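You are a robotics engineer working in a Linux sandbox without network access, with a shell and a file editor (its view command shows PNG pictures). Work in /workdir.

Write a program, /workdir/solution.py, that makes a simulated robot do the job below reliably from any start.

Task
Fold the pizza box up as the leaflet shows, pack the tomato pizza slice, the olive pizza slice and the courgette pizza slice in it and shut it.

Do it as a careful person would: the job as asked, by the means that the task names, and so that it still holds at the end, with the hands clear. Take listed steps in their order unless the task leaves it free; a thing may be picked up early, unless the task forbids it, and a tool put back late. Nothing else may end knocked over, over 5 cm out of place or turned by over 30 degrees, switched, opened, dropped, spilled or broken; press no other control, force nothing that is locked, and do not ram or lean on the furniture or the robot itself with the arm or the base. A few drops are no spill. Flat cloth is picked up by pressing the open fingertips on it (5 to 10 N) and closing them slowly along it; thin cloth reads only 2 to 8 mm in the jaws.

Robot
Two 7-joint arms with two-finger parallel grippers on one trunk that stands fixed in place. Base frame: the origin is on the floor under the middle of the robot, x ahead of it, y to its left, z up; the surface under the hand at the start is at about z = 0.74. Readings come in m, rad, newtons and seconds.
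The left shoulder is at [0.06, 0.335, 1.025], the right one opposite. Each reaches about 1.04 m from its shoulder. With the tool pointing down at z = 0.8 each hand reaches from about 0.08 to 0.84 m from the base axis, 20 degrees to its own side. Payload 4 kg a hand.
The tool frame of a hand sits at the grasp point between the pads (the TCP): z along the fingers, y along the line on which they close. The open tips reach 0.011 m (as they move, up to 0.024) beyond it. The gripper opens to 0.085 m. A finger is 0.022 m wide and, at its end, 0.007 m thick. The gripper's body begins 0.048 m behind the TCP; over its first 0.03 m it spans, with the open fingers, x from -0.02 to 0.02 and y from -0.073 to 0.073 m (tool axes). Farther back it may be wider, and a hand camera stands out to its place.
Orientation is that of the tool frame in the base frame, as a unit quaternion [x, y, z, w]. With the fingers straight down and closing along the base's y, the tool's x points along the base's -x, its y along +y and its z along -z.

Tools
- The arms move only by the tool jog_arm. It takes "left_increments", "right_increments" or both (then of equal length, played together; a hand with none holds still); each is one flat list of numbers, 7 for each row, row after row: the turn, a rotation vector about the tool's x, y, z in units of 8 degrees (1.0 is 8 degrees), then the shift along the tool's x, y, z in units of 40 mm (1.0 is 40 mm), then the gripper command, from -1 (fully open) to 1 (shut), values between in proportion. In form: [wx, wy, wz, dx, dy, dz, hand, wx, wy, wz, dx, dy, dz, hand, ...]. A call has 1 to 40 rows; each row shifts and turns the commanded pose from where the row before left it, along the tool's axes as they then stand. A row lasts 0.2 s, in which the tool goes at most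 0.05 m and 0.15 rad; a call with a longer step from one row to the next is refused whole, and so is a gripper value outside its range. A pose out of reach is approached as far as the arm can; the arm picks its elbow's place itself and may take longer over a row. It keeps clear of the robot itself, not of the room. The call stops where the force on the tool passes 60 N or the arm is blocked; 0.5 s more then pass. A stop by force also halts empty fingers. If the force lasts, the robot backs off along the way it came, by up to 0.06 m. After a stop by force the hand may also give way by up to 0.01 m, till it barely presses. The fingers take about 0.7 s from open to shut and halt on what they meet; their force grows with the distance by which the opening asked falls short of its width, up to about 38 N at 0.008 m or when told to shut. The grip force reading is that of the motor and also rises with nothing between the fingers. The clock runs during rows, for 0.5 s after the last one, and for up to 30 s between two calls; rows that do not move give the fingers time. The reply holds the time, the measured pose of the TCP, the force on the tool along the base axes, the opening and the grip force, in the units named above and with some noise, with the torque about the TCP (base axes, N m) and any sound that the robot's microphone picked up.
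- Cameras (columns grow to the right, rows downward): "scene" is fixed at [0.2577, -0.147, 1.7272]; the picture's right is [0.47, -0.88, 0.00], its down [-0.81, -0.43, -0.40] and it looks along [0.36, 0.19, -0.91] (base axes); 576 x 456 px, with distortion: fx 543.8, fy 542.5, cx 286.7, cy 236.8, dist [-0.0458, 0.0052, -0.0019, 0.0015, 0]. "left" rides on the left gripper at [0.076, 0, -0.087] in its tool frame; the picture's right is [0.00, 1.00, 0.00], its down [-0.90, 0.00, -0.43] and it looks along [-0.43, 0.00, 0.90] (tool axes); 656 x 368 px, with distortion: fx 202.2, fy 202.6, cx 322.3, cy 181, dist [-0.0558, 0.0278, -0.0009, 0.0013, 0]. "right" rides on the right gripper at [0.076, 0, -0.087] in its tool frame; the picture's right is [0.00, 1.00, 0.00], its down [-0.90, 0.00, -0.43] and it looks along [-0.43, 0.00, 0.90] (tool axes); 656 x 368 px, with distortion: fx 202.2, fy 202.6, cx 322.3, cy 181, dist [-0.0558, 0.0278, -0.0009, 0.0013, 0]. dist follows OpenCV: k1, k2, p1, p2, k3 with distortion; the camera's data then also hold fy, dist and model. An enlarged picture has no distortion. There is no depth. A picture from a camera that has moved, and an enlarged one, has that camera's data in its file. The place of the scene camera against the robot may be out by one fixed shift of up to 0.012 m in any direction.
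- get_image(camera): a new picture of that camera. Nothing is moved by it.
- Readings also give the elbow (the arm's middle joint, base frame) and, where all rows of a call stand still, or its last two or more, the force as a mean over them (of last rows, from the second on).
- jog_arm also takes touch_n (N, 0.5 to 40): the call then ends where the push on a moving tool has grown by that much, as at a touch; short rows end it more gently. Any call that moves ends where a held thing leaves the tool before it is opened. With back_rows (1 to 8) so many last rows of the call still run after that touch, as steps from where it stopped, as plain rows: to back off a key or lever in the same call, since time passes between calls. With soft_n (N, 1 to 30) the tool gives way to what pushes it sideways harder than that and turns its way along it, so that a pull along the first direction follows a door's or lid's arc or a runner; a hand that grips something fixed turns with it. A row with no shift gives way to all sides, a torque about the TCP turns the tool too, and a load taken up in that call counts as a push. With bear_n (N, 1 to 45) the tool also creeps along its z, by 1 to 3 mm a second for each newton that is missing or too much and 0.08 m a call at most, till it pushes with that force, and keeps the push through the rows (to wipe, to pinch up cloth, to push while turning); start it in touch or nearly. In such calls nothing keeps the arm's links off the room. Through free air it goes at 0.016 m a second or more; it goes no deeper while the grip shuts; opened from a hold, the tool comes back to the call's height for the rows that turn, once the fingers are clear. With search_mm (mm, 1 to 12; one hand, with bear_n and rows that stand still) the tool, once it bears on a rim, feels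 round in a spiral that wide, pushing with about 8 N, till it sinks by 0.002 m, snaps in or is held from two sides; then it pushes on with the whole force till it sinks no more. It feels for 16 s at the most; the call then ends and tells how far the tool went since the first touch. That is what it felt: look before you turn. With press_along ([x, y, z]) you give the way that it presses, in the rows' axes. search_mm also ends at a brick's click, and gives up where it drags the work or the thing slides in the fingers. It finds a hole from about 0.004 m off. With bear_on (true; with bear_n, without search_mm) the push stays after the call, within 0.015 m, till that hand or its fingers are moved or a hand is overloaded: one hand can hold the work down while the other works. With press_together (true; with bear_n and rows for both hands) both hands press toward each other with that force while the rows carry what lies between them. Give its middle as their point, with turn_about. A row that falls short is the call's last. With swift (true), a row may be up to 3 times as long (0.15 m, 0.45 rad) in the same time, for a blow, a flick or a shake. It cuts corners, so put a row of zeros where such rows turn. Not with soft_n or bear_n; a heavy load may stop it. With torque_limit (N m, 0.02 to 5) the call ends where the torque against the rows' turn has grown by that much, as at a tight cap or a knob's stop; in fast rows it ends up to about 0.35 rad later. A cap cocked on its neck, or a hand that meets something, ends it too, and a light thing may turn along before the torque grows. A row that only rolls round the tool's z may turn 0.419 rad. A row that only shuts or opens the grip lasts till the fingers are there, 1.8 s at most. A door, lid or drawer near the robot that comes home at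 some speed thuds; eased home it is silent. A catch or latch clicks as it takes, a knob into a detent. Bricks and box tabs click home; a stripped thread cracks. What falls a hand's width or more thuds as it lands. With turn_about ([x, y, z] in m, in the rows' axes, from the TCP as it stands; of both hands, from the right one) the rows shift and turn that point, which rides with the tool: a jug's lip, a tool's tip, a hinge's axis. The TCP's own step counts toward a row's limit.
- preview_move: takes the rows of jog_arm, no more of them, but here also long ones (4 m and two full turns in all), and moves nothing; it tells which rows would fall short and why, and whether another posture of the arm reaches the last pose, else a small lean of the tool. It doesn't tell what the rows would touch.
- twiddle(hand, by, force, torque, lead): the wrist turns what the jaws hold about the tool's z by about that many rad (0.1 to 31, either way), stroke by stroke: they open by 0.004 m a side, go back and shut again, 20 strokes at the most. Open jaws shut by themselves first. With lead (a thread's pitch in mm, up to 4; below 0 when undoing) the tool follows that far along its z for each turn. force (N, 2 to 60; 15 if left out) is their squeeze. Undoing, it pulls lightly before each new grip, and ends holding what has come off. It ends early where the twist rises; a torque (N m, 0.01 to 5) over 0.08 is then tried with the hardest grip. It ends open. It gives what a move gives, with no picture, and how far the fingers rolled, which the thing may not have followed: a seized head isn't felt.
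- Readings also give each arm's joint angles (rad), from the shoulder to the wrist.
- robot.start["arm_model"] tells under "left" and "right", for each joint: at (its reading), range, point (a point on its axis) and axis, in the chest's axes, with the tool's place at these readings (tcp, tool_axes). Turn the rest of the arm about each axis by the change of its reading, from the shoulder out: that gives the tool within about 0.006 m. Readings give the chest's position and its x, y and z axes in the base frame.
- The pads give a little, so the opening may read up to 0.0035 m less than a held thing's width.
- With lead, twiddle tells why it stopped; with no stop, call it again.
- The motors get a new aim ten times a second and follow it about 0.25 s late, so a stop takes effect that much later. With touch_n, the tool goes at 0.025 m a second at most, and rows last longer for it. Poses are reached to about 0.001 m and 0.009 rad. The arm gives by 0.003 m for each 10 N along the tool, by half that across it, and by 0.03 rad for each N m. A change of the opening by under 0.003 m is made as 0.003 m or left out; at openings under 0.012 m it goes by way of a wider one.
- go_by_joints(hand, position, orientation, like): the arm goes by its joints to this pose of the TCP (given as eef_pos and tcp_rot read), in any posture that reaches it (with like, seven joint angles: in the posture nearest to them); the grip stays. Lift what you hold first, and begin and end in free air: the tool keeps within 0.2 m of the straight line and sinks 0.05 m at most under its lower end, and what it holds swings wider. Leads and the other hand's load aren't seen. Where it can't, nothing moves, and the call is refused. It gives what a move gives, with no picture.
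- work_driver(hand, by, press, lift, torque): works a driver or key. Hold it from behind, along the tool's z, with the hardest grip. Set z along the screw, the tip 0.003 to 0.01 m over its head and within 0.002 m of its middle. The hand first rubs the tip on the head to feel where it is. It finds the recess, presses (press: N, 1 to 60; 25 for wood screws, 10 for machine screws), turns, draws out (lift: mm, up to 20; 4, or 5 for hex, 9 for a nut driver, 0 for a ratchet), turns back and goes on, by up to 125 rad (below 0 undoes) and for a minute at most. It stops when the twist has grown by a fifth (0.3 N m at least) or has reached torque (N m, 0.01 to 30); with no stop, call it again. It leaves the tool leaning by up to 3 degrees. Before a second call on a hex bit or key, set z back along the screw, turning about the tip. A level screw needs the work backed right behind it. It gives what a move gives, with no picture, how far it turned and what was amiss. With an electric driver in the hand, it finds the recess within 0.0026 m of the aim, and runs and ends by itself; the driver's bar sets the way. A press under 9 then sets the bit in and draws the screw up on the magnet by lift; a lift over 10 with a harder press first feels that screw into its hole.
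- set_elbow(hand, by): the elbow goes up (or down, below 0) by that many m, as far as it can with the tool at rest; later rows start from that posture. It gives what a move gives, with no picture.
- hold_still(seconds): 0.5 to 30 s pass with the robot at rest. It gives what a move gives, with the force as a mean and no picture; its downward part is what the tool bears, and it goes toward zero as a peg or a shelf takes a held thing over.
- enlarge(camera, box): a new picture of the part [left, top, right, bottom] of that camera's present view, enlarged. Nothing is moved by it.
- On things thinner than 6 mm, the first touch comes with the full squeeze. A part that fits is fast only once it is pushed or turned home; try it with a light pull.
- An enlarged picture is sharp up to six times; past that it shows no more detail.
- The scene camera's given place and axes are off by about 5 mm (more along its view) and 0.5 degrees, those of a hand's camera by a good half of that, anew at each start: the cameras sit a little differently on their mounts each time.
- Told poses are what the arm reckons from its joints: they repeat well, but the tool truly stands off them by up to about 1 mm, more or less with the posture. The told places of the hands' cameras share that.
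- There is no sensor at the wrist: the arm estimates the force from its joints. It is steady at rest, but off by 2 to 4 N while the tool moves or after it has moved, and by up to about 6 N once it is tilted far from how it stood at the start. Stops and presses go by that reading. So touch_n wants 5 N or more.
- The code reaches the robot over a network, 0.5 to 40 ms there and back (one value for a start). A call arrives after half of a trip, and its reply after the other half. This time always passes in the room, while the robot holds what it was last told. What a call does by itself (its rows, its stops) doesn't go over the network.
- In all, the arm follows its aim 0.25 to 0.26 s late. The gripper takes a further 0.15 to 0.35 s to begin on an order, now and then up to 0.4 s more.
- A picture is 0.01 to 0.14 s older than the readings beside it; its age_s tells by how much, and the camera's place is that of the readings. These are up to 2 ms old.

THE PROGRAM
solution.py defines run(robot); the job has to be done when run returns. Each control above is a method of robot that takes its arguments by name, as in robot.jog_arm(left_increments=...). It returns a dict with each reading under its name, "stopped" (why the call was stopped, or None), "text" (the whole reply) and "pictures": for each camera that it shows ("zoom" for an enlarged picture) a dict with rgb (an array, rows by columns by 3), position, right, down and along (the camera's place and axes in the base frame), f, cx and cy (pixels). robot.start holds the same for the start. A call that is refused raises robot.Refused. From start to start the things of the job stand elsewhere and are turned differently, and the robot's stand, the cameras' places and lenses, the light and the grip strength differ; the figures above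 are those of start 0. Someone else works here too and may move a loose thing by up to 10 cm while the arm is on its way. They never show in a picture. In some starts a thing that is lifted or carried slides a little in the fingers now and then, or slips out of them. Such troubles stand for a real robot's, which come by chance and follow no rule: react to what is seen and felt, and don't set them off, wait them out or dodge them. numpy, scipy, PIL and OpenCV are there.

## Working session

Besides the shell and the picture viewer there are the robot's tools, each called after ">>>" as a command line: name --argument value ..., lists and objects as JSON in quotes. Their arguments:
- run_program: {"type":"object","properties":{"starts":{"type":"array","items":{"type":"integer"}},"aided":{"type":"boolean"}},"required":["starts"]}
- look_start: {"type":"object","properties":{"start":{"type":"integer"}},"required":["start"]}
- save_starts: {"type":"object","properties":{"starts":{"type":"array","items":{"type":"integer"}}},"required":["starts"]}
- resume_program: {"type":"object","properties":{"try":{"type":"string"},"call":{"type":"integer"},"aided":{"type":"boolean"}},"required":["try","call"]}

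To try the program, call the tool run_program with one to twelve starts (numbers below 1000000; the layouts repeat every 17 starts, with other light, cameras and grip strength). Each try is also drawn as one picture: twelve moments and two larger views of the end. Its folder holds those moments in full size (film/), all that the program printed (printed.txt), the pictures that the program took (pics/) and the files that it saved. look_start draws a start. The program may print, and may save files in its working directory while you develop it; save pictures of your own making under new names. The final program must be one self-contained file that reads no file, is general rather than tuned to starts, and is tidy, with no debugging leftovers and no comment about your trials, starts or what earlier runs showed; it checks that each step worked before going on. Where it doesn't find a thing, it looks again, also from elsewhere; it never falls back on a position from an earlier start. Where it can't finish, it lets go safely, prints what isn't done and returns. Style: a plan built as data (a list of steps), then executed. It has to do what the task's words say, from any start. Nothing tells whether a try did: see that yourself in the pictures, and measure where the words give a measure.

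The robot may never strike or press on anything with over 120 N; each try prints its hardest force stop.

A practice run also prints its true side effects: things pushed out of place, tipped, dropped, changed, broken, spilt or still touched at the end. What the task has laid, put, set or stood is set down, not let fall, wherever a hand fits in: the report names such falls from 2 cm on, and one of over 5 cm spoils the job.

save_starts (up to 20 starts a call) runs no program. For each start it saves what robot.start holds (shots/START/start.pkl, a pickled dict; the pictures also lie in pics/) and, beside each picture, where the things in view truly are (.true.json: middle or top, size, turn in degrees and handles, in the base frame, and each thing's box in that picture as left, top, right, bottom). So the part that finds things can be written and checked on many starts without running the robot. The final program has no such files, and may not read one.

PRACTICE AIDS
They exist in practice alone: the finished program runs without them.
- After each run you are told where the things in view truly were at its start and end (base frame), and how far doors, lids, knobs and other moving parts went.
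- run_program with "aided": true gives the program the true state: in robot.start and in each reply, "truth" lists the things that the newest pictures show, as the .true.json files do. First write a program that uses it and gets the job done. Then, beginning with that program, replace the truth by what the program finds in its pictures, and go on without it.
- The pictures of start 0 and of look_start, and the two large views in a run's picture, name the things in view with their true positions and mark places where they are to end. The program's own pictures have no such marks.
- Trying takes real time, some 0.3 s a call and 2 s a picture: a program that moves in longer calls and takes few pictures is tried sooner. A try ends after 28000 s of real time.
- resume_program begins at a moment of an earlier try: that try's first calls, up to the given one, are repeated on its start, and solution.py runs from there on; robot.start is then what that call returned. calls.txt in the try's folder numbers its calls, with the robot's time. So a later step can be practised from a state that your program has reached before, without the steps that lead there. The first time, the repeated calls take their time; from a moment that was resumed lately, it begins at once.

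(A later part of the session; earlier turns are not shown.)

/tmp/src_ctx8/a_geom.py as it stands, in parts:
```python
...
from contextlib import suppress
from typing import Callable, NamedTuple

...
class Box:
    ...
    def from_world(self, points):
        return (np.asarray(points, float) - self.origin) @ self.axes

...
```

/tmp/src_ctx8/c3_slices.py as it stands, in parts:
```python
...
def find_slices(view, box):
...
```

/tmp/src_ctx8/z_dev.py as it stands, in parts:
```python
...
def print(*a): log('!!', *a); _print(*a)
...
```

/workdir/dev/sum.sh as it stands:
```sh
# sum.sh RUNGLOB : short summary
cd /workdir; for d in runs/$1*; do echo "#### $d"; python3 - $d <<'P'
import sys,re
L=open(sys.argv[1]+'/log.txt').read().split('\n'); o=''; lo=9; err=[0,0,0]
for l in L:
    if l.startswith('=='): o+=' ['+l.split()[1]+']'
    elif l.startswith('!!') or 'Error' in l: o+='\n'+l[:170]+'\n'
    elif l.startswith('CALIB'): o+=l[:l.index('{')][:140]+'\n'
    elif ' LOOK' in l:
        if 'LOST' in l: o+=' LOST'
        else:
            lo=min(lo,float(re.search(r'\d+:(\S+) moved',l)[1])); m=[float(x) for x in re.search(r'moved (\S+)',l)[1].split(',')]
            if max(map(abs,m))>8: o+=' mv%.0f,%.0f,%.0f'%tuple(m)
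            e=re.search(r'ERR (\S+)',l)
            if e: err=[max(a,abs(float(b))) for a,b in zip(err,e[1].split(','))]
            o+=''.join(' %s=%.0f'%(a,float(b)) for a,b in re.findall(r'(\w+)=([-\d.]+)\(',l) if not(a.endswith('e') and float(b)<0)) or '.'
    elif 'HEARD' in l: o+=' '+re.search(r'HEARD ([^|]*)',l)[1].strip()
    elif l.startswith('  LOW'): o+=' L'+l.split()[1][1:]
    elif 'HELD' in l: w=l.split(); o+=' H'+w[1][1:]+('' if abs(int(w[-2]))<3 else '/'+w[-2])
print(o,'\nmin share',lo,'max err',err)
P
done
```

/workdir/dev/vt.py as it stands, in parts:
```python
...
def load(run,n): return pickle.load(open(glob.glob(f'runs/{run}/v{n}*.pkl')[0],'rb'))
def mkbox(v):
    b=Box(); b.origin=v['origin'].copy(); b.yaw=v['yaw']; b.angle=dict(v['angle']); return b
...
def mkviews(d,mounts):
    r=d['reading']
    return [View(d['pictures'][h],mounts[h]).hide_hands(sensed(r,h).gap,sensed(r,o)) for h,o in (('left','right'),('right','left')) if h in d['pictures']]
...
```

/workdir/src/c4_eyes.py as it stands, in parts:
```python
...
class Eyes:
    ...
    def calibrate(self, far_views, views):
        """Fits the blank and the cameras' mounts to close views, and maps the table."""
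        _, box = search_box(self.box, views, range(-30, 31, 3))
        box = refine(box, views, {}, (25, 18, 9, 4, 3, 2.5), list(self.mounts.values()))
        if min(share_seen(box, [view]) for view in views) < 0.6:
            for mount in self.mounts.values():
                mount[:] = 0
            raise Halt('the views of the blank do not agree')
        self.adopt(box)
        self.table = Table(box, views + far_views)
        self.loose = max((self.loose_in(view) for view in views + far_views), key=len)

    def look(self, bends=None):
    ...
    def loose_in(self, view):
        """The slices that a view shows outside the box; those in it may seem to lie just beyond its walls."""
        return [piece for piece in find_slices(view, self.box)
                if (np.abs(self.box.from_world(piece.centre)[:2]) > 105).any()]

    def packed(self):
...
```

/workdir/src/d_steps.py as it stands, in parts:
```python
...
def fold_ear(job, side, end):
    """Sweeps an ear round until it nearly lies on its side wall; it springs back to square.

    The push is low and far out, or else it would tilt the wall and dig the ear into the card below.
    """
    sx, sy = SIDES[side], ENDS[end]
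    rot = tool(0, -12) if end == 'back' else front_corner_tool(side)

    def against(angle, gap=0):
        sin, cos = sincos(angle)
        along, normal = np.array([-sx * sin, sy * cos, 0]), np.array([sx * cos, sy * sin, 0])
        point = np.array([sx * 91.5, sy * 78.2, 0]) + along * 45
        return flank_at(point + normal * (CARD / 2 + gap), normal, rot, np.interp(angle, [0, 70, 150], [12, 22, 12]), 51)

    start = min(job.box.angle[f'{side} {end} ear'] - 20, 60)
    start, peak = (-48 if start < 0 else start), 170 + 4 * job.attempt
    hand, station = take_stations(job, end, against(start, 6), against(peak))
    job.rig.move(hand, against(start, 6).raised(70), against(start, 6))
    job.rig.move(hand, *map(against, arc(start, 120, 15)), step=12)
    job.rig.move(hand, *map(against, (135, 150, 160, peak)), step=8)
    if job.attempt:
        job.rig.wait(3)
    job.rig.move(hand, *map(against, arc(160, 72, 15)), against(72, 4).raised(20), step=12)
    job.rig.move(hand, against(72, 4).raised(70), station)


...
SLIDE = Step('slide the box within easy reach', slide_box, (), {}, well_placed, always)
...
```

>>> run_program --starts '[23,1007,1029,1025,1002,1017]' --aided true

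```text
start 23: the program ran to its end; ended at 339 s after 168 calls; force stops 0; side effects: none; picture: runs/067_start23/film.png
truly, at the start (base frame, m): pizza box middle [0.602, 0.168, 0.741], turned 11.0 degrees; tomato pizza slice middle [0.692, -0.204, 0.762], turned 63.0 degrees; pizza box inside top [0.602, 0.17, 0.743], turned 11.0 degrees; olive pizza slice middle [0.625, -0.165, 0.762], turned 57.0 degrees; courgette pizza slice middle [0.557, -0.125, 0.762], turned 56.0 degrees; pizza board middle [0.625, -0.165, 0.746], turned 60.0 degrees; pizza box left side middle [0.487, 0.145, 0.741], turned to 0.0 degrees (shut 90.0, open 0.0); pizza box left back ear middle [0.467, 0.25, 0.741], turned to 0.0 degrees (shut 90.0, open 0.0); pizza box left front ear middle [0.509, 0.04, 0.741], turned to -0.0 degrees (shut 90.0, open 0.0); pizza box back wall middle [0.581, 0.274, 0.741], turned to -0.0 degrees (shut 90.0, open 0.0); pizza box front wall middle [0.623, 0.063, 0.741], turned to -0.0 degrees (shut 90.0, open 0.0); pizza box left lid wing middle [0.456, 0.356, 0.741], turned to 0.0 degrees (shut 90.0, open 0.0); pizza box wall top middle [0.629, 0.035, 0.741], turned to -0.0 degrees (shut 90.0, open 0.0); pizza box inner wall middle [0.635, 0.007, 0.741], turned to -0.0 degrees (shut 90.0, open 0.0); pizza box lid middle [0.561, 0.374, 0.741], turned to 0.0 degrees (shut 90.0, open 0.0); pizza box right side middle [0.717, 0.191, 0.741], turned to 0.0 degrees (shut 90.0, open 0.0)
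truly, at the end (base frame, m): pizza box middle [0.552, 0.203, 0.742], turned 2.0 degrees; tomato pizza slice middle [0.692, -0.204, 0.762], turned 63.0 degrees; pizza box inside top [0.552, 0.204, 0.743], turned 2.0 degrees; olive pizza slice middle [0.625, -0.165, 0.762], turned 57.0 degrees; courgette pizza slice middle [0.557, -0.125, 0.762], turned 56.0 degrees; pizza box wall top middle [0.555, 0.124, 0.792], turned to 92.9 degrees (shut 90.0, open 0.0); pizza box left back ear middle [0.487, 0.281, 0.767], turned to 85.6 degrees (shut 90.0, open 0.0); pizza box right back ear middle [0.613, 0.284, 0.767], turned to 86.6 degrees (shut 90.0, open 0.0); pizza box front wall middle [0.555, 0.121, 0.767], turned to 89.5 degrees (shut 90.0, open 0.0); pizza box inner wall middle [0.554, 0.128, 0.767], turned to 86.2 degrees (shut 90.0, open 0.0); pizza box back wall middle [0.549, 0.31, 0.741], turned to -0.0 degrees (shut 90.0, open 0.0); pizza box right front ear middle [0.616, 0.126, 0.767], turned to 89.6 degrees (shut 90.0, open 0.0); pizza box left side middle [0.461, 0.2, 0.767], turned to 90.9 degrees (shut 90.0, open 0.0); pizza box right side middle [0.643, 0.205, 0.767], turned to 90.8 degrees (shut 90.0, open 0.0); pizza box lid middle [0.546, 0.412, 0.741], turned to 0.0 degrees (shut 90.0, open 0.0); pizza box left lid wing middle [0.44, 0.412, 0.742], turned to 0.0 degrees (shut 90.0, open 0.0)
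truly, parts that move: pizza box left side turns from 90 (shut) to 0 (open) degrees: 0 at the start, 0 to 159 on the way, 90.9 at the end; pizza box left back ear turns from 90 (shut) to 0 (open) degrees: 0 at the start, -72.4 to 166.5 on the way, 85.6 at the end; pizza box left front ear turns from 90 (shut) to 0 (open) degrees: -0 at the start, -72.5 to 169 on the way, 89.6 at the end; pizza box back wall turns from 90 (shut) to 0 (open) degrees: -0 at the start, -0.2 to -0 on the way, -0 at the end; pizza box front wall turns from 90 (shut) to 0 (open) degrees: -0 at the start, -0 to 90.7 on the way, 89.5 at the end; pizza box left lid wing turns from 90 (shut) to 0 (open) degrees: 0 at the start, 0 to 0 on the way, 0 at the end; pizza box wall top turns from 90 (shut) to 0 (open) degrees: -0 at the start, -0 to 95 on the way, 92.9 at the end; pizza box inner wall turns from 90 (shut) to 0 (open) degrees: -0 at the start, -0 to 136.9 on the way, 86.2 at the end
Not done: slide the box within easy reach; fold the near wing up; fold the far wing up; fold the flap up; lift the lid off the table; fold the back wall up; pack the tomato slice; pack the olive slice; make room for the third slice; pack the courgette slice; shut the lid

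start 1007: the program ran to its end; ended at 339 s after 168 calls; force stops 0; side effects: none; picture: runs/067_start1007/film.png
truly, at the start (base frame, m): pizza box middle [0.591, 0.157, 0.741], turned -9.0 degrees; tomato pizza slice middle [0.511, -0.263, 0.762], turned -49.0 degrees; pizza box inside top [0.591, 0.159, 0.743], turned -9.0 degrees; olive pizza slice middle [0.573, -0.216, 0.762], turned -55.0 degrees; courgette pizza slice middle [0.634, -0.168, 0.762], turned -56.0 degrees; pizza box left back ear middle [0.492, 0.281, 0.741], turned to 0.0 degrees (shut 90.0, open 0.0); pizza box left side middle [0.475, 0.176, 0.741], turned to 0.0 degrees (shut 90.0, open 0.0); pizza box back wall middle [0.608, 0.263, 0.741], turned to -0.0 degrees (shut 90.0, open 0.0); pizza board middle [0.573, -0.216, 0.746], turned -53.0 degrees; pizza box left lid wing middle [0.519, 0.384, 0.741], turned to 0.0 degrees (shut 90.0, open 0.0); pizza box left front ear middle [0.458, 0.07, 0.741], turned to -0.0 degrees (shut 90.0, open 0.0); pizza box lid middle [0.624, 0.364, 0.741], turned to 0.0 degrees (shut 90.0, open 0.0); pizza box front wall middle [0.574, 0.051, 0.741], turned to -0.0 degrees (shut 90.0, open 0.0); pizza box wall top middle [0.569, 0.023, 0.741], turned to -0.0 degrees (shut 90.0, open 0.0); pizza box right back ear middle [0.723, 0.244, 0.741], turned to 0.0 degrees (shut 90.0, open 0.0); pizza box right side middle [0.706, 0.139, 0.741], turned to 0.0 degrees (shut 90.0, open 0.0)
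truly, at the end (base frame, m): pizza box middle [0.526, 0.157, 0.742], turned 0.0 degrees; tomato pizza slice middle [0.511, -0.263, 0.762], turned -49.0 degrees; pizza box inside top [0.526, 0.159, 0.743], turned 0.0 degrees; olive pizza slice middle [0.573, -0.216, 0.762], turned -55.0 degrees; courgette pizza slice middle [0.634, -0.168, 0.762], turned -56.0 degrees; pizza box wall top middle [0.526, 0.078, 0.792], turned to 92.5 degrees (shut 90.0, open 0.0); pizza box left back ear middle [0.463, 0.237, 0.767], turned to 85.9 degrees (shut 90.0, open 0.0); pizza box right back ear middle [0.589, 0.237, 0.767], turned to 86.5 degrees (shut 90.0, open 0.0); pizza box front wall middle [0.526, 0.075, 0.767], turned to 89.5 degrees (shut 90.0, open 0.0); pizza box inner wall middle [0.526, 0.082, 0.767], turned to 86.7 degrees (shut 90.0, open 0.0); pizza box back wall middle [0.526, 0.264, 0.741], turned to -0.0 degrees (shut 90.0, open 0.0); pizza box right front ear middle [0.588, 0.079, 0.767], turned to 89.6 degrees (shut 90.0, open 0.0); pizza box left side middle [0.435, 0.157, 0.767], turned to 90.3 degrees (shut 90.0, open 0.0); pizza box right side middle [0.618, 0.157, 0.767], turned to 90.5 degrees (shut 90.0, open 0.0); pizza box lid middle [0.526, 0.366, 0.741], turned to 0.0 degrees (shut 90.0, open 0.0); pizza box left lid wing middle [0.419, 0.369, 0.742], turned to 0.0 degrees (shut 90.0, open 0.0)
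truly, parts that move: pizza box left back ear turns from 90 (shut) to 0 (open) degrees: 0 at the start, -73.5 to 167.3 on the way, 85.9 at the end; pizza box left side turns from 90 (shut) to 0 (open) degrees: 0 at the start, 0 to 159.3 on the way, 90.3 at the end; pizza box back wall turns from 90 (shut) to 0 (open) degrees: -0 at the start, -0.2 to -0 on the way, -0 at the end; pizza box left lid wing turns from 90 (shut) to 0 (open) degrees: 0 at the start, 0 to 0 on the way, 0 at the end; pizza box left front ear turns from 90 (shut) to 0 (open) degrees: -0 at the start, -73.6 to 168.1 on the way, 89.6 at the end; pizza box lid turns from 90 (shut) to 0 (open) degrees: 0 at the start, 0 to 0 on the way, 0 at the end; pizza box front wall turns from 90 (shut) to 0 (open) degrees: -0 at the start, -0 to 90.7 on the way, 89.5 at the end; pizza box wall top turns from 90 (shut) to 0 (open) degrees: -0 at the start, -0 to 93.8 on the way, 92.5 at the end
Not done: slide the box within easy reach; fold the near wing up; fold the far wing up; fold the flap up; lift the lid off the table; fold the back wall up; pack the tomato slice; pack the olive slice; make room for the third slice; pack the courgette slice; shut the lid

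start 1029: the program ran to its end; ended at 335 s after 158 calls; force stops 0; side effects: none; picture: runs/067_start1029/film.png
truly, at the start (base frame, m): pizza box middle [0.557, 0.192, 0.741], turned -17.0 degrees; tomato pizza slice middle [0.415, -0.246, 0.762], turned -28.0 degrees; pizza box inside top [0.557, 0.194, 0.743], turned -17.0 degrees; olive pizza slice middle [0.455, -0.179, 0.762], turned -34.0 degrees; courgette pizza slice middle [0.495, -0.113, 0.762], turned -34.0 degrees; pizza box left side middle [0.444, 0.225, 0.741], turned to 0.0 degrees (shut 90.0, open 0.0); pizza box front wall middle [0.526, 0.089, 0.741], turned to -0.0 degrees (shut 90.0, open 0.0); pizza box left front ear middle [0.414, 0.122, 0.741], turned to -0.0 degrees (shut 90.0, open 0.0); pizza box wall top middle [0.518, 0.061, 0.741], turned to -0.0 degrees (shut 90.0, open 0.0); pizza box back wall middle [0.587, 0.295, 0.741], turned to -0.0 degrees (shut 90.0, open 0.0); pizza box left back ear middle [0.475, 0.328, 0.741], turned to 0.0 degrees (shut 90.0, open 0.0); pizza box inner wall middle [0.51, 0.034, 0.741], turned to -0.0 degrees (shut 90.0, open 0.0); pizza box right side middle [0.669, 0.159, 0.741], turned to 0.0 degrees (shut 90.0, open 0.0); pizza board middle [0.455, -0.179, 0.746], turned -31.0 degrees; pizza box right front ear middle [0.638, 0.056, 0.741], turned to -0.0 degrees (shut 90.0, open 0.0); pizza box right back ear middle [0.699, 0.261, 0.741], turned to 0.0 degrees (shut 90.0, open 0.0)
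truly, at the end (base frame, m): pizza box middle [0.538, 0.206, 0.742], turned -4.0 degrees; tomato pizza slice middle [0.415, -0.246, 0.762], turned -28.0 degrees; pizza box inside top [0.538, 0.208, 0.743], turned -4.0 degrees; olive pizza slice middle [0.455, -0.179, 0.762], turned -34.0 degrees; courgette pizza slice middle [0.495, -0.113, 0.762], turned -34.0 degrees; pizza box wall top middle [0.533, 0.128, 0.792], turned to 93.5 degrees (shut 90.0, open 0.0); pizza box left back ear middle [0.481, 0.291, 0.767], turned to 85.9 degrees (shut 90.0, open 0.0); pizza box right back ear middle [0.606, 0.282, 0.766], turned to 86.9 degrees (shut 90.0, open 0.0); pizza box front wall middle [0.533, 0.125, 0.767], turned to 89.5 degrees (shut 90.0, open 0.0); pizza box inner wall middle [0.533, 0.132, 0.767], turned to 85.6 degrees (shut 90.0, open 0.0); pizza box back wall middle [0.546, 0.313, 0.742], turned to -0.1 degrees (shut 90.0, open 0.0); pizza box right front ear middle [0.594, 0.124, 0.766], turned to 89.6 degrees (shut 90.0, open 0.0); pizza box left side middle [0.447, 0.213, 0.767], turned to 90.8 degrees (shut 90.0, open 0.0); pizza box right side middle [0.629, 0.2, 0.767], turned to 91.3 degrees (shut 90.0, open 0.0); pizza box lid middle [0.553, 0.415, 0.741], turned to 0.0 degrees (shut 90.0, open 0.0); pizza box left lid wing middle [0.446, 0.426, 0.742], turned to 0.0 degrees (shut 90.0, open 0.0)
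truly, parts that move: pizza box left side turns from 90 (shut) to 0 (open) degrees: 0 at the start, 0 to 157.5 on the way, 90.8 at the end; pizza box front wall turns from 90 (shut) to 0 (open) degrees: -0 at the start, -0.1 to 90.7 on the way, 89.5 at the end; pizza box left front ear turns from 90 (shut) to 0 (open) degrees: -0 at the start, -67.6 to 167.9 on the way, 89.6 at the end; pizza box wall top turns from 90 (shut) to 0 (open) degrees: -0 at the start, -0 to 95 on the way, 93.5 at the end; pizza box back wall turns from 90 (shut) to 0 (open) degrees: -0 at the start, -0.3 to -0 on the way, -0.1 at the end; pizza box left back ear turns from 90 (shut) to 0 (open) degrees: 0 at the start, -67.6 to 167.1 on the way, 85.9 at the end; pizza box inner wall turns from 90 (shut) to 0 (open) degrees: -0 at the start, -0 to 135 on the way, 85.6 at the end; pizza box right side turns from 90 (shut) to 0 (open) degrees: 0 at the start, 0 to 158.1 on the way, 91.3 at the end
Not done: slide the box within easy reach; fold the near wing up; fold the far wing up; fold the flap up; lift the lid off the table; fold the back wall up; pack the tomato slice; pack the olive slice; make room for the third slice; pack the courgette slice; shut the lid

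start 1025: the program ran to its end; ended at 343 s after 168 calls; force stops 0; side effects: none; picture: runs/067_start1025/film.png
truly, at the start (base frame, m): pizza box middle [0.617, 0.17, 0.741], turned -30.0 degrees; tomato pizza slice middle [0.596, -0.093, 0.762], turned -169.0 degrees; pizza box inside top [0.618, 0.171, 0.743], turned -30.0 degrees; olive pizza slice middle [0.607, -0.17, 0.762], turned -175.0 degrees; courgette pizza slice middle [0.617, -0.248, 0.762], turned -176.0 degrees; pizza box left side middle [0.515, 0.228, 0.741], turned to 0.0 degrees (shut 90.0, open 0.0); pizza box left front ear middle [0.462, 0.134, 0.741], turned to -0.0 degrees (shut 90.0, open 0.0); pizza box left back ear middle [0.568, 0.321, 0.741], turned to 0.0 degrees (shut 90.0, open 0.0); pizza box front wall middle [0.564, 0.077, 0.741], turned to -0.0 degrees (shut 90.0, open 0.0); pizza box back wall middle [0.67, 0.263, 0.741], turned to -0.0 degrees (shut 90.0, open 0.0); pizza box wall top middle [0.55, 0.052, 0.741], turned to -0.0 degrees (shut 90.0, open 0.0); pizza board middle [0.607, -0.17, 0.746], turned -172.0 degrees; pizza box inner wall middle [0.536, 0.027, 0.741], turned to -0.0 degrees (shut 90.0, open 0.0); pizza box left lid wing middle [0.63, 0.407, 0.741], turned to 0.0 degrees (shut 90.0, open 0.0); pizza box right side middle [0.719, 0.112, 0.741], turned to 0.0 degrees (shut 90.0, open 0.0); pizza box lid middle [0.721, 0.352, 0.741], turned to 0.0 degrees (shut 90.0, open 0.0)
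truly, at the end (base frame, m): pizza box middle [0.549, 0.205, 0.742], turned -2.0 degrees; tomato pizza slice middle [0.596, -0.093, 0.762], turned -169.0 degrees; pizza box inside top [0.55, 0.207, 0.743], turned -2.0 degrees; olive pizza slice middle [0.607, -0.17, 0.762], turned -175.0 degrees; courgette pizza slice middle [0.617, -0.248, 0.762], turned -176.0 degrees; pizza box wall top middle [0.547, 0.126, 0.792], turned to 92.5 degrees (shut 90.0, open 0.0); pizza box left back ear middle [0.489, 0.287, 0.767], turned to 85.9 degrees (shut 90.0, open 0.0); pizza box right back ear middle [0.614, 0.283, 0.766], turned to 86.3 degrees (shut 90.0, open 0.0); pizza box front wall middle [0.547, 0.123, 0.767], turned to 89.5 degrees (shut 90.0, open 0.0); pizza box inner wall middle [0.547, 0.13, 0.767], turned to 86.7 degrees (shut 90.0, open 0.0); pizza box back wall middle [0.553, 0.312, 0.741], turned to -0.0 degrees (shut 90.0, open 0.0); pizza box right front ear middle [0.609, 0.125, 0.766], turned to 89.6 degrees (shut 90.0, open 0.0); pizza box left side middle [0.458, 0.208, 0.767], turned to 90.4 degrees (shut 90.0, open 0.0); pizza box right side middle [0.64, 0.202, 0.767], turned to 91.5 degrees (shut 90.0, open 0.0); pizza box lid middle [0.556, 0.414, 0.741], turned to 0.0 degrees (shut 90.0, open 0.0); pizza box left lid wing middle [0.449, 0.421, 0.742], turned to 0.0 degrees (shut 90.0, open 0.0)
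truly, parts that move: pizza box left side turns from 90 (shut) to 0 (open) degrees: 0 at the start, 0 to 158.5 on the way, 90.4 at the end; pizza box left front ear turns from 90 (shut) to 0 (open) degrees: -0 at the start, -70.8 to 168.5 on the way, 89.6 at the end; pizza box left back ear turns from 90 (shut) to 0 (open) degrees: 0 at the start, -70.7 to 166.8 on the way, 85.9 at the end; pizza box front wall turns from 90 (shut) to 0 (open) degrees: -0 at the start, -0 to 90.7 on the way, 89.5 at the end; pizza box back wall turns from 90 (shut) to 0 (open) degrees: -0 at the start, -0.2 to -0 on the way, -0 at the end; pizza box wall top turns from 90 (shut) to 0 (open) degrees: -0 at the start, -0 to 93.8 on the way, 92.5 at the end; pizza box inner wall turns from 90 (shut) to 0 (open) degrees: -0 at the start, -0 to 136.9 on the way, 86.7 at the end; pizza box left lid wing turns from 90 (shut) to 0 (open) degrees: 0 at the start, 0 to 0 on the way, 0 at the end
Not done: slide the box within easy reach; fold the near wing up; fold the far wing up; fold the flap up; lift the lid off the table; fold the back wall up; pack the tomato slice; pack the olive slice; make room for the third slice; pack the courgette slice; shut the lid

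start 1002: the program ran to its end; ended at 342 s after 168 calls; force stops 0; side effects: none; picture: runs/067_start1002/film.png
truly, at the start (base frame, m): pizza box middle [0.633, 0.184, 0.741], turned 6.0 degrees; tomato pizza slice middle [0.664, -0.223, 0.762], turned 5.0 degrees; pizza box inside top [0.633, 0.186, 0.743], turned 6.0 degrees; olive pizza slice middle [0.662, -0.145, 0.762], turned -1.0 degrees; courgette pizza slice middle [0.66, -0.067, 0.762], turned -2.0 degrees; pizza box left side middle [0.517, 0.173, 0.741], turned to 0.0 degrees (shut 90.0, open 0.0); pizza box left back ear middle [0.507, 0.279, 0.741], turned to 0.0 degrees (shut 90.0, open 0.0); pizza box left front ear middle [0.527, 0.066, 0.741], turned to -0.0 degrees (shut 90.0, open 0.0); pizza board middle [0.662, -0.145, 0.746], turned 2.0 degrees; pizza box back wall middle [0.623, 0.291, 0.741], turned to -0.0 degrees (shut 90.0, open 0.0); pizza box front wall middle [0.644, 0.077, 0.741], turned to -0.0 degrees (shut 90.0, open 0.0); pizza box left lid wing middle [0.506, 0.385, 0.741], turned to 0.0 degrees (shut 90.0, open 0.0); pizza box wall top middle [0.647, 0.049, 0.741], turned to -0.0 degrees (shut 90.0, open 0.0); pizza box lid middle [0.613, 0.393, 0.741], turned to 0.0 degrees (shut 90.0, open 0.0); pizza box inner wall middle [0.649, 0.02, 0.741], turned to -0.0 degrees (shut 90.0, open 0.0); pizza box right side middle [0.75, 0.196, 0.741], turned to 0.0 degrees (shut 90.0, open 0.0)
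truly, at the end (base frame, m): pizza box middle [0.559, 0.224, 0.742], turned 1.0 degrees; tomato pizza slice middle [0.664, -0.223, 0.762], turned 5.0 degrees; pizza box inside top [0.559, 0.226, 0.743], turned 1.0 degrees; olive pizza slice middle [0.662, -0.145, 0.762], turned -1.0 degrees; courgette pizza slice middle [0.66, -0.067, 0.762], turned -2.0 degrees; pizza box wall top middle [0.56, 0.146, 0.792], turned to 92.5 degrees (shut 90.0, open 0.0); pizza box left back ear middle [0.495, 0.304, 0.767], turned to 85.9 degrees (shut 90.0, open 0.0); pizza box right back ear middle [0.621, 0.305, 0.766], turned to 86.7 degrees (shut 90.0, open 0.0); pizza box front wall middle [0.56, 0.143, 0.767], turned to 89.5 degrees (shut 90.0, open 0.0); pizza box inner wall middle [0.56, 0.15, 0.767], turned to 86.7 degrees (shut 90.0, open 0.0); pizza box back wall middle [0.558, 0.332, 0.741], turned to -0.0 degrees (shut 90.0, open 0.0); pizza box right front ear middle [0.622, 0.147, 0.766], turned to 89.6 degrees (shut 90.0, open 0.0); pizza box left side middle [0.468, 0.223, 0.767], turned to 89.9 degrees (shut 90.0, open 0.0); pizza box right side middle [0.65, 0.226, 0.767], turned to 91.1 degrees (shut 90.0, open 0.0); pizza box lid middle [0.557, 0.434, 0.741], turned to 0.0 degrees (shut 90.0, open 0.0); pizza box left lid wing middle [0.45, 0.435, 0.742], turned to 0.0 degrees (shut 90.0, open 0.0)
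truly, parts that move: pizza box left side turns from 90 (shut) to 0 (open) degrees: 0 at the start, 0 to 158.9 on the way, 89.9 at the end; pizza box left back ear turns from 90 (shut) to 0 (open) degrees: 0 at the start, -72.2 to 167.1 on the way, 85.9 at the end; pizza box left front ear turns from 90 (shut) to 0 (open) degrees: -0 at the start, -72.3 to 168.5 on the way, 89.6 at the end; pizza box back wall turns from 90 (shut) to 0 (open) degrees: -0 at the start, -0.3 to -0 on the way, -0 at the end; pizza box front wall turns from 90 (shut) to 0 (open) degrees: -0 at the start, -0 to 90.7 on the way, 89.5 at the end; pizza box left lid wing turns from 90 (shut) to 0 (open) degrees: 0 at the start, 0 to 0 on the way, 0 at the end; pizza box wall top turns from 90 (shut) to 0 (open) degrees: -0 at the start, -0 to 93.9 on the way, 92.5 at the end; pizza box lid turns from 90 (shut) to 0 (open) degrees: 0 at the start, 0 to 0.1 on the way, 0 at the end
Not done: slide the box within easy reach; fold the near wing up; fold the far wing up; fold the flap up; lift the lid off the table; fold the back wall up; pack the tomato slice; pack the olive slice; make room for the third slice; pack the courgette slice; shut the lid

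start 1017: the program ran to its end; ended at 341 s after 168 calls; force stops 0; side effects: none; picture: runs/067_start1017/film.png
truly, at the start (base frame, m): pizza box middle [0.599, 0.178, 0.741], turned 3.0 degrees; tomato pizza slice middle [0.504, -0.094, 0.762], turned -93.0 degrees; pizza box inside top [0.599, 0.18, 0.743], turned 3.0 degrees; olive pizza slice middle [0.582, -0.102, 0.762], turned -99.0 degrees; courgette pizza slice middle [0.659, -0.11, 0.762], turned -99.0 degrees; pizza box left side middle [0.482, 0.171, 0.741], turned to 0.0 degrees (shut 90.0, open 0.0); pizza box left back ear middle [0.475, 0.278, 0.741], turned to 0.0 degrees (shut 90.0, open 0.0); pizza box back wall middle [0.592, 0.285, 0.741], turned to -0.0 degrees (shut 90.0, open 0.0); pizza box left front ear middle [0.488, 0.064, 0.741], turned to -0.0 degrees (shut 90.0, open 0.0); pizza box front wall middle [0.605, 0.071, 0.741], turned to -0.0 degrees (shut 90.0, open 0.0); pizza box left lid wing middle [0.479, 0.384, 0.741], turned to 0.0 degrees (shut 90.0, open 0.0); pizza box wall top middle [0.607, 0.042, 0.741], turned to -0.0 degrees (shut 90.0, open 0.0); pizza box lid middle [0.586, 0.387, 0.741], turned to 0.0 degrees (shut 90.0, open 0.0); pizza box right side middle [0.716, 0.185, 0.741], turned to 0.0 degrees (shut 90.0, open 0.0); pizza box inner wall middle [0.609, 0.014, 0.741], turned to -0.0 degrees (shut 90.0, open 0.0); pizza box right back ear middle [0.709, 0.292, 0.741], turned to 0.0 degrees (shut 90.0, open 0.0)
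truly, at the end (base frame, m): pizza box middle [0.514, 0.244, 0.742], turned 1.0 degrees; tomato pizza slice middle [0.504, -0.094, 0.762], turned -93.0 degrees; pizza box inside top [0.514, 0.246, 0.743], turned 1.0 degrees; olive pizza slice middle [0.582, -0.102, 0.762], turned -99.0 degrees; courgette pizza slice middle [0.659, -0.11, 0.762], turned -99.0 degrees; pizza box wall top middle [0.515, 0.166, 0.792], turned to 92.8 degrees (shut 90.0, open 0.0); pizza box left back ear middle [0.45, 0.324, 0.767], turned to 85.8 degrees (shut 90.0, open 0.0); pizza box right back ear middle [0.575, 0.325, 0.767], turned to 86.9 degrees (shut 90.0, open 0.0); pizza box front wall middle [0.515, 0.162, 0.767], turned to 89.5 degrees (shut 90.0, open 0.0); pizza box inner wall middle [0.515, 0.17, 0.767], turned to 86.4 degrees (shut 90.0, open 0.0); pizza box back wall middle [0.512, 0.352, 0.741], turned to -0.0 degrees (shut 90.0, open 0.0); pizza box right front ear middle [0.577, 0.167, 0.767], turned to 89.6 degrees (shut 90.0, open 0.0); pizza box left side middle [0.423, 0.243, 0.767], turned to 90.8 degrees (shut 90.0, open 0.0); pizza box right side middle [0.605, 0.246, 0.767], turned to 90.8 degrees (shut 90.0, open 0.0); pizza box lid middle [0.511, 0.454, 0.741], turned to 0.0 degrees (shut 90.0, open 0.0); pizza box left lid wing middle [0.404, 0.455, 0.742], turned to 0.0 degrees (shut 90.0, open 0.0)
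truly, parts that move: pizza box left side turns from 90 (shut) to 0 (open) degrees: 0 at the start, 0 to 158.6 on the way, 90.8 at the end; pizza box left back ear turns from 90 (shut) to 0 (open) degrees: 0 at the start, -71.2 to 167.2 on the way, 85.8 at the end; pizza box back wall turns from 90 (shut) to 0 (open) degrees: -0 at the start, -0.2 to -0 on the way, -0 at the end; pizza box left front ear turns from 90 (shut) to 0 (open) degrees: -0 at the start, -71.3 to 167.8 on the way, 89.6 at the end; pizza box front wall turns from 90 (shut) to 0 (open) degrees: -0 at the start, -0 to 90.7 on the way, 89.5 at the end; pizza box left lid wing turns from 90 (shut) to 0 (open) degrees: 0 at the start, 0 to 0 on the way, 0 at the end; pizza box wall top turns from 90 (shut) to 0 (open) degrees: -0 at the start, -0 to 94.5 on the way, 92.8 at the end; pizza box lid turns from 90 (shut) to 0 (open) degrees: 0 at the start, 0 to 0 on the way, 0 at the end
Not done: slide the box within easy reach; fold the near wing up; fold the far wing up; fold the flap up; lift the lid off the table; fold the back wall up; pack the tomato slice; pack the olive slice; make room for the third slice; pack the courgette slice; shut the lid
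```

```bash
cd /workdir; sh dev/sum.sh 067 | grep -v -e '^$' -e 'Not done' -e CALIB; awk '/^== 4 /{p=1} /^== 6 /{p=0} p' runs/067_start1029/log.txt | cut -c1-150;  awk '/^== 12 /{p=1} p' runs/067_start1025/log.txt | tail -16 | cut -c1-150
```

```text
#### runs/067_start1002
. [1]. mv14,-6,1... [2].. ns=93 [3] fs=92 [4] fbe=86 [5] nbe=87 [6].. nfe=88 [7] ffe=86 [8] ns=91 [9] fs=92 [10] [11] iw=32 [12] click, click fw=90 wt=94 iw=86
 
min share 0.79 max err [1.2, 1.6, 0.4]
#### runs/067_start1007
. [1]. mv13,1,-2... [2].. ns=94 [3] fs=92 [4] fbe=86 [5] nbe=88 [6].. nfe=87 [7] ffe=86 [8] ns=91 [9] fs=91 [10] [11] iw=32 [12] click, click fw=90 wt=94 iw=86
 
min share 0.79 max err [0.9, 1.3, 0.5]
#### runs/067_start1017
. [1]. mv14,-8,0... [2].. ns=93 [3] fs=94 [4] fbe=88 [5] nbe=90 [6].. nfe=86 [7] ffe=87 [8] ns=92 [9] fs=91 [10] [11] iw=34 [12] click, click fw=90 wt=94 iw=86
 
min share 0.75 max err [1.1, 1.1, 0.5]
#### runs/067_start1025
. [1]. mv19,-3,-7... [2].. ns=93 [3] fs=93 [4] fbe=90 [5] nbe=90 [6].. nfe=89 [7] ffe=89 [8] ns=91 [9] fs=92 [10] [11] iw=32 [12] click, click fw=90 wt=94 iw=86
 
min share 0.7 max err [0.8, 0.9, 0.4]
#### runs/067_start1029
. [1].. [2].. ns=93 [3] fs=93 [4] fbe=89 [5] nbe=89 [6].. nfe=87 [7] ffe=89 [8] ns=91 [9] fs=91 [10] [11] iw=31 [12] click, click fw=90 wt=94 iw=86
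 
min share 0.85 max err [0.7, 1.8, 0.5]
#### runs/067_start23
. [1]. mv11,-5,2... [2].. ns=93 [3] fs=95 [4] fbe=91 [5] nbe=91 [6].. nfe=86 [7] ffe=86 [8] ns=91 [9] fs=93 [10] [11] iw=34 [12] click, click fw=90 wt=94 iw=86
 
min share 0.7 max err [1.5, 1.3, 0.6]
== 4 fold the far back ear in (call 62)
63 143s take_stat:1230 go_b L | 
64 145s fold_ear:1256 L | 
65 150s fold_ear:1257 L | fs=92 fbe=119
66 152s fold_ear:1258 L | fs=88 fbe=168
67 155s fold_ear:1261 L | fs=87 fbe=87
68 157s fold_ear:1262 L | 
70 LOOK  0.5s 652:0.92 moved -0.1,-0.0,-0.0 fbe=89.2(44:0.83) ERR +0.5,-1.6,-0.0 fbe+2
== 5 fold the near back ear in (call 70)
71 159s take_stat:1230 go_b L | 
72 161s fold_ear:1256 L | 
73 166s fold_ear:1257 L | ns=92 nbe=118
74 168s fold_ear:1258 L | ns=87 nbe=167
75 171s fold_ear:1261 L e1,1,1 F-1,-1,-0 | nbe=86
76 173s fold_ear:1262 L e1,1,1 F-1,-1,-1 | 
78 LOOK  0.5s 634:0.90 moved 0.2,0.5,0.0 nbe=89.2(44:0.80) ERR +0.7,-1.0,+0.0 nbe+3 fbe+2
154 326s lock_fron:1329 R o9.2/20.5 | 
155 327s lock_fron:1330 R e-0,-0,2 F2,-0,2 | 
156 328s lock_fron:1331 R | 
157 329s lock_fron:1334 R e-1,-0,1 F1,3,0 | 
158 331s lock_fron:1336 R | 
159 332s lock_fron:1337 R | 
160 335s lock_fron:1338 R e2,2,19 F-2,0,28 | wt=94 iw=87
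161 336s lock_fron:1339 R | 
162 337s lock_fron:1339 R | 
163 339s lock_fron:1340 R e0,-0,2 F1,0,1 | 
164 340s lock_fron:1341 L | wt=92 @=549,205,-2
165 341s lock_fron:1341 L | 
166 343s lock_fron:1342 L | 
168 LOOK  0.5s 930:0.73 moved 0.6,-0.4,-0.2 fw=89.5(122:0.86) wt=93.5(90:0.83) iw=86.0(53:0.68) ERR +0.8,-0.9,+0.2 nbe+4 fbe+3
!! Not done: slide the box within easy reach; fold the near wing up; fold the far wing up; fold the flap up; lift the lid off the table; fold the back
cpu 14
```

```bash
cd /workdir; sed -i "s/start, peak = (-48 if start < 0 else start), 170 + 4 \* job.attempt/start, peak = (-48 if start < 0 else start), (174 if end == 'back' else 170) + 4 * job.attempt/" src/d_steps.py; for d in runs/066*; do echo $d $(awk '/^== 22 /{exit} /^SLICES/{l=$0} END{print l}' $d/log.txt); done | cut -c1-200; cat > /tmp/b7.py <<'E'
exec(open('/workdir/dev/vt.py').read())
KS=('tomato','olive','courgette')
for run in sorted(glob.glob('runs/066*'))+sorted(glob.glob('runs/063*')):
    F=[f for f in sorted(glob.glob(run+'/v*.pkl')) if 'slice' in f]
    if not F: continue
    o=run[5:]; mounts=pickle.load(open(F[0],'rb'))['mounts']
    for f in [f for f in sorted(glob.glob(run+'/v*.pkl')) if 'survey' in f or 'blank' in f]+F[:1]:
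        d=pickle.load(open(f,'rb')); T=pickle.load(open(F[0],'rb'))['things']; P={k:np.array(T[k+' pizza slice']['centre'])*1000 for k in KS}
        v=mkviews(d,mounts)[-1]; S=find_slices(v,mkbox(d['truth'])); r={}
        for s in S: r[min(KS,key=lambda k:np.linalg.norm((P[k]-s.centre)[:2]))]=s
        o+=' | '+' '.join(f"{k[0]}{r[k].likeness['tomato']*100:+.0f}/{r[k].likeness['olive']*100:.0f}" for k in KS if k in r)
    print(o)
E
OMP_NUM_THREADS=1 python3 /tmp/b7.py
```

```text
runs/066_start1001 SLICES tom@60,3,3,1[tom -6,3,0,-0] oli@-59,4,3,-1[oli -5,-1,0,1] cou@-1,5,3,-1[cou -5,-0,0,-1]
runs/066_start1002 SLICES oli@-58,3,3,-1[oli -5,-1,0,1] tom@60,4,3,4[tom -5,-3,0,-2] cou@2,4,3,-1[cou -5,1,0,-1]
runs/066_start1007 SLICES oli@-58,2,3,0[oli -5,-1,0,1] tom@60,1,3,2[tom -6,2,0,0] cou@1,4,3,0[cou -6,-0,0,0]
runs/066_start1017 SLICES oli@-60,5,3,-1[oli -5,-3,0,0] cou@-1,4,3,0[cou -6,-1,0,0] tom@58,2,3,0[tom -6,1,0,-0]
runs/066_start1021 SLICES oli@-58,2,3,-3[oli -5,0,0,-0] cou@5,3,3,0[cou -5,1,0,0] tom@67,3,3,9[tom -6,8,0,8]
runs/066_start1023 SLICES oli@-60,3,3,-2[oli -6,-2,0,0] cou@-1,4,3,-0[cou -6,0,0,-0] tom@58,3,3,-0[tom -6,2,0,-2]
runs/066_start1025 SLICES oli@-59,4,3,-1[oli -5,-2,0,0] cou@1,4,3,0[cou -5,1,0,0] tom@61,4,3,2[tom -6,3,0,1]
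runs/066_start1029 SLICES oli@-58,4,3,0[oli -5,-0,0,2] tom@60,4,3,2[tom -5,3,0,0] cou@1,3,3,0[cou -5,0,0,0]
runs/066_start1033 SLICES oli@-59,4,3,-3[oli -5,1,0,-1] tom@59,1,3,2[tom -4,-2,0,0] cou@1,3,3,0[cou -3,-1,0,0]
runs/066_start23 SLICES tom@15,-385,12,-39[tom -1,-3,0,0] oli@-45,-333,12,-45[oli -1,-1,0,0] cou@-105,-281,12,-45[cou -3,-1,0,1]
066_start1001 | t+11/-3 o-23/24 c+0/-4 | t+5/1 o-34/40 c+0/-3 |  | t+16/-4 o-24/25 c-5/-0
066_start1002 | t+17/-4 o-20/24 c+4/-5 | t+25/-5 o-40/48 c-2/-3 | c+1/-5 | t+18/-3 o-39/51 c-6/1
066_start1007 | t+0/0 o-16/21 c-0/-2 | t+23/-4 o-25/30 |  | t+12/-3 o-23/24 c-3/-2
066_start1017 | t+2/1 o-11/18 c+2/1 | t+8/-0 o-24/35 c-0/-0 | t+20/-1 o-17/22 | t-2/-0 o-30/41 c-6/5
066_start1021 | t+9/-1 o-17/27 | t+8/-3 |  | t+12/-2 o-23/25 c-0/-2
066_start1023 | t+5/-1 o-9/11 c-1/-1 | o-35/44 c+1/-3 |  | t+9/-2 o-19/22 c-1/-1
066_start1025 | t+13/-2 o-10/18 c+0/-0 | t+12/2 |  | t+18/-4 o-23/27 c-2/-0
066_start1029 | t+19/-4 o-15/18 c-3/-2 | t+15/-0 o-30/31 c+2/-6 |  | t+21/-4 o-12/12 c-1/-4
066_start1033 | t+10/-2 o-15/23 c+2/-2 | t+13/-1 o-31/46 c-7/3 |  | t+14/-2 o-28/40 c-4/-2
063_start21 | t+5/-1 o-13/17 c+2/-2 | t+11/-3 o-28/35 c+5/-6 |  | t+9/-3 o-13/12 c-3/-0
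063_start24 | t+7/-0 o-13/22 c+1/-2 | t+13/-0 o-29/40 c-7/2 |  | t+15/-2 o-28/33 c-1/-3
063_start25 | t+18/-5 o-23/28 c-3/-0 | t+16/0 o-37/39 c-1/-6 |  | t+18/-1 o-34/55 c-7/2
063_start27 | t+5/2 o-27/38 c-3/1 | t+18/-2 o-36/46 |  | t+11/-2 o-25/26 c-1/-2
063_start45 | t+16/-4 o-15/20 c-2/-2 | t+15/0 o-43/57 c-6/2 |  | t+17/-4 o-36/44 c-1/-1
```

```bash
cd /workdir; cat > dev/sub.py <<'E'
def sub(p,*pairs):
    s=open(p).read()
    for a,b in pairs:
        assert s.count(a)==1,(p,a,s.count(a))
        s=s.replace(a,b)
    open(p,'w').write(s)
E
python3 - <<'E'
exec(open('dev/sub.py').read())
sub('src/c4_eyes.py',
('''        self.loose = max((self.loose_in(view) for view in views + far_views), key=len)
''','''        for view in far_views + views:
            self.loose = max(self.loose_in(view), self.loose, key=len)
'''),
('''        """The slices that a view shows outside the box; those in it may seem to lie just beyond its walls."""
        return [piece for piece in find_slices(view, self.box)
                if (np.abs(self.box.from_world(piece.centre)[:2]) > 105).any()]
''','''        """The slices that a view shows well outside the box.

        Glare can hide the toppings, so what earlier views have shown of a slice's kind still counts.
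        """
        seen = [piece for piece in find_slices(view, self.box)
                if (np.abs(self.box.from_world(piece.centre)[:2]) > 105).any()]
        for piece, known in product(seen, self.loose):
            if np.linalg.norm(piece.centre - known.centre) < 25:
                piece.likeness.update({kind: like + known.likeness[kind] for kind, like in piece.likeness.items()})
        return seen
'''))
sub('src/a_geom.py',("from typing","from itertools import product\nfrom typing"))
E
python3 dev/build.py watch; timeout 500 python3 dev/mock.py 0 5 2>&1 | tail -3
```

```text
   82 (10, 0) 0.3s   76 (10, 0) 0.3s   76 (10, 0) 0.3s0 247 calls 
   -80 (10, 0) 0.3s   -86 (10, 0) 0.3s   -87 (10, 0) 0.3s5 247 calls 
```

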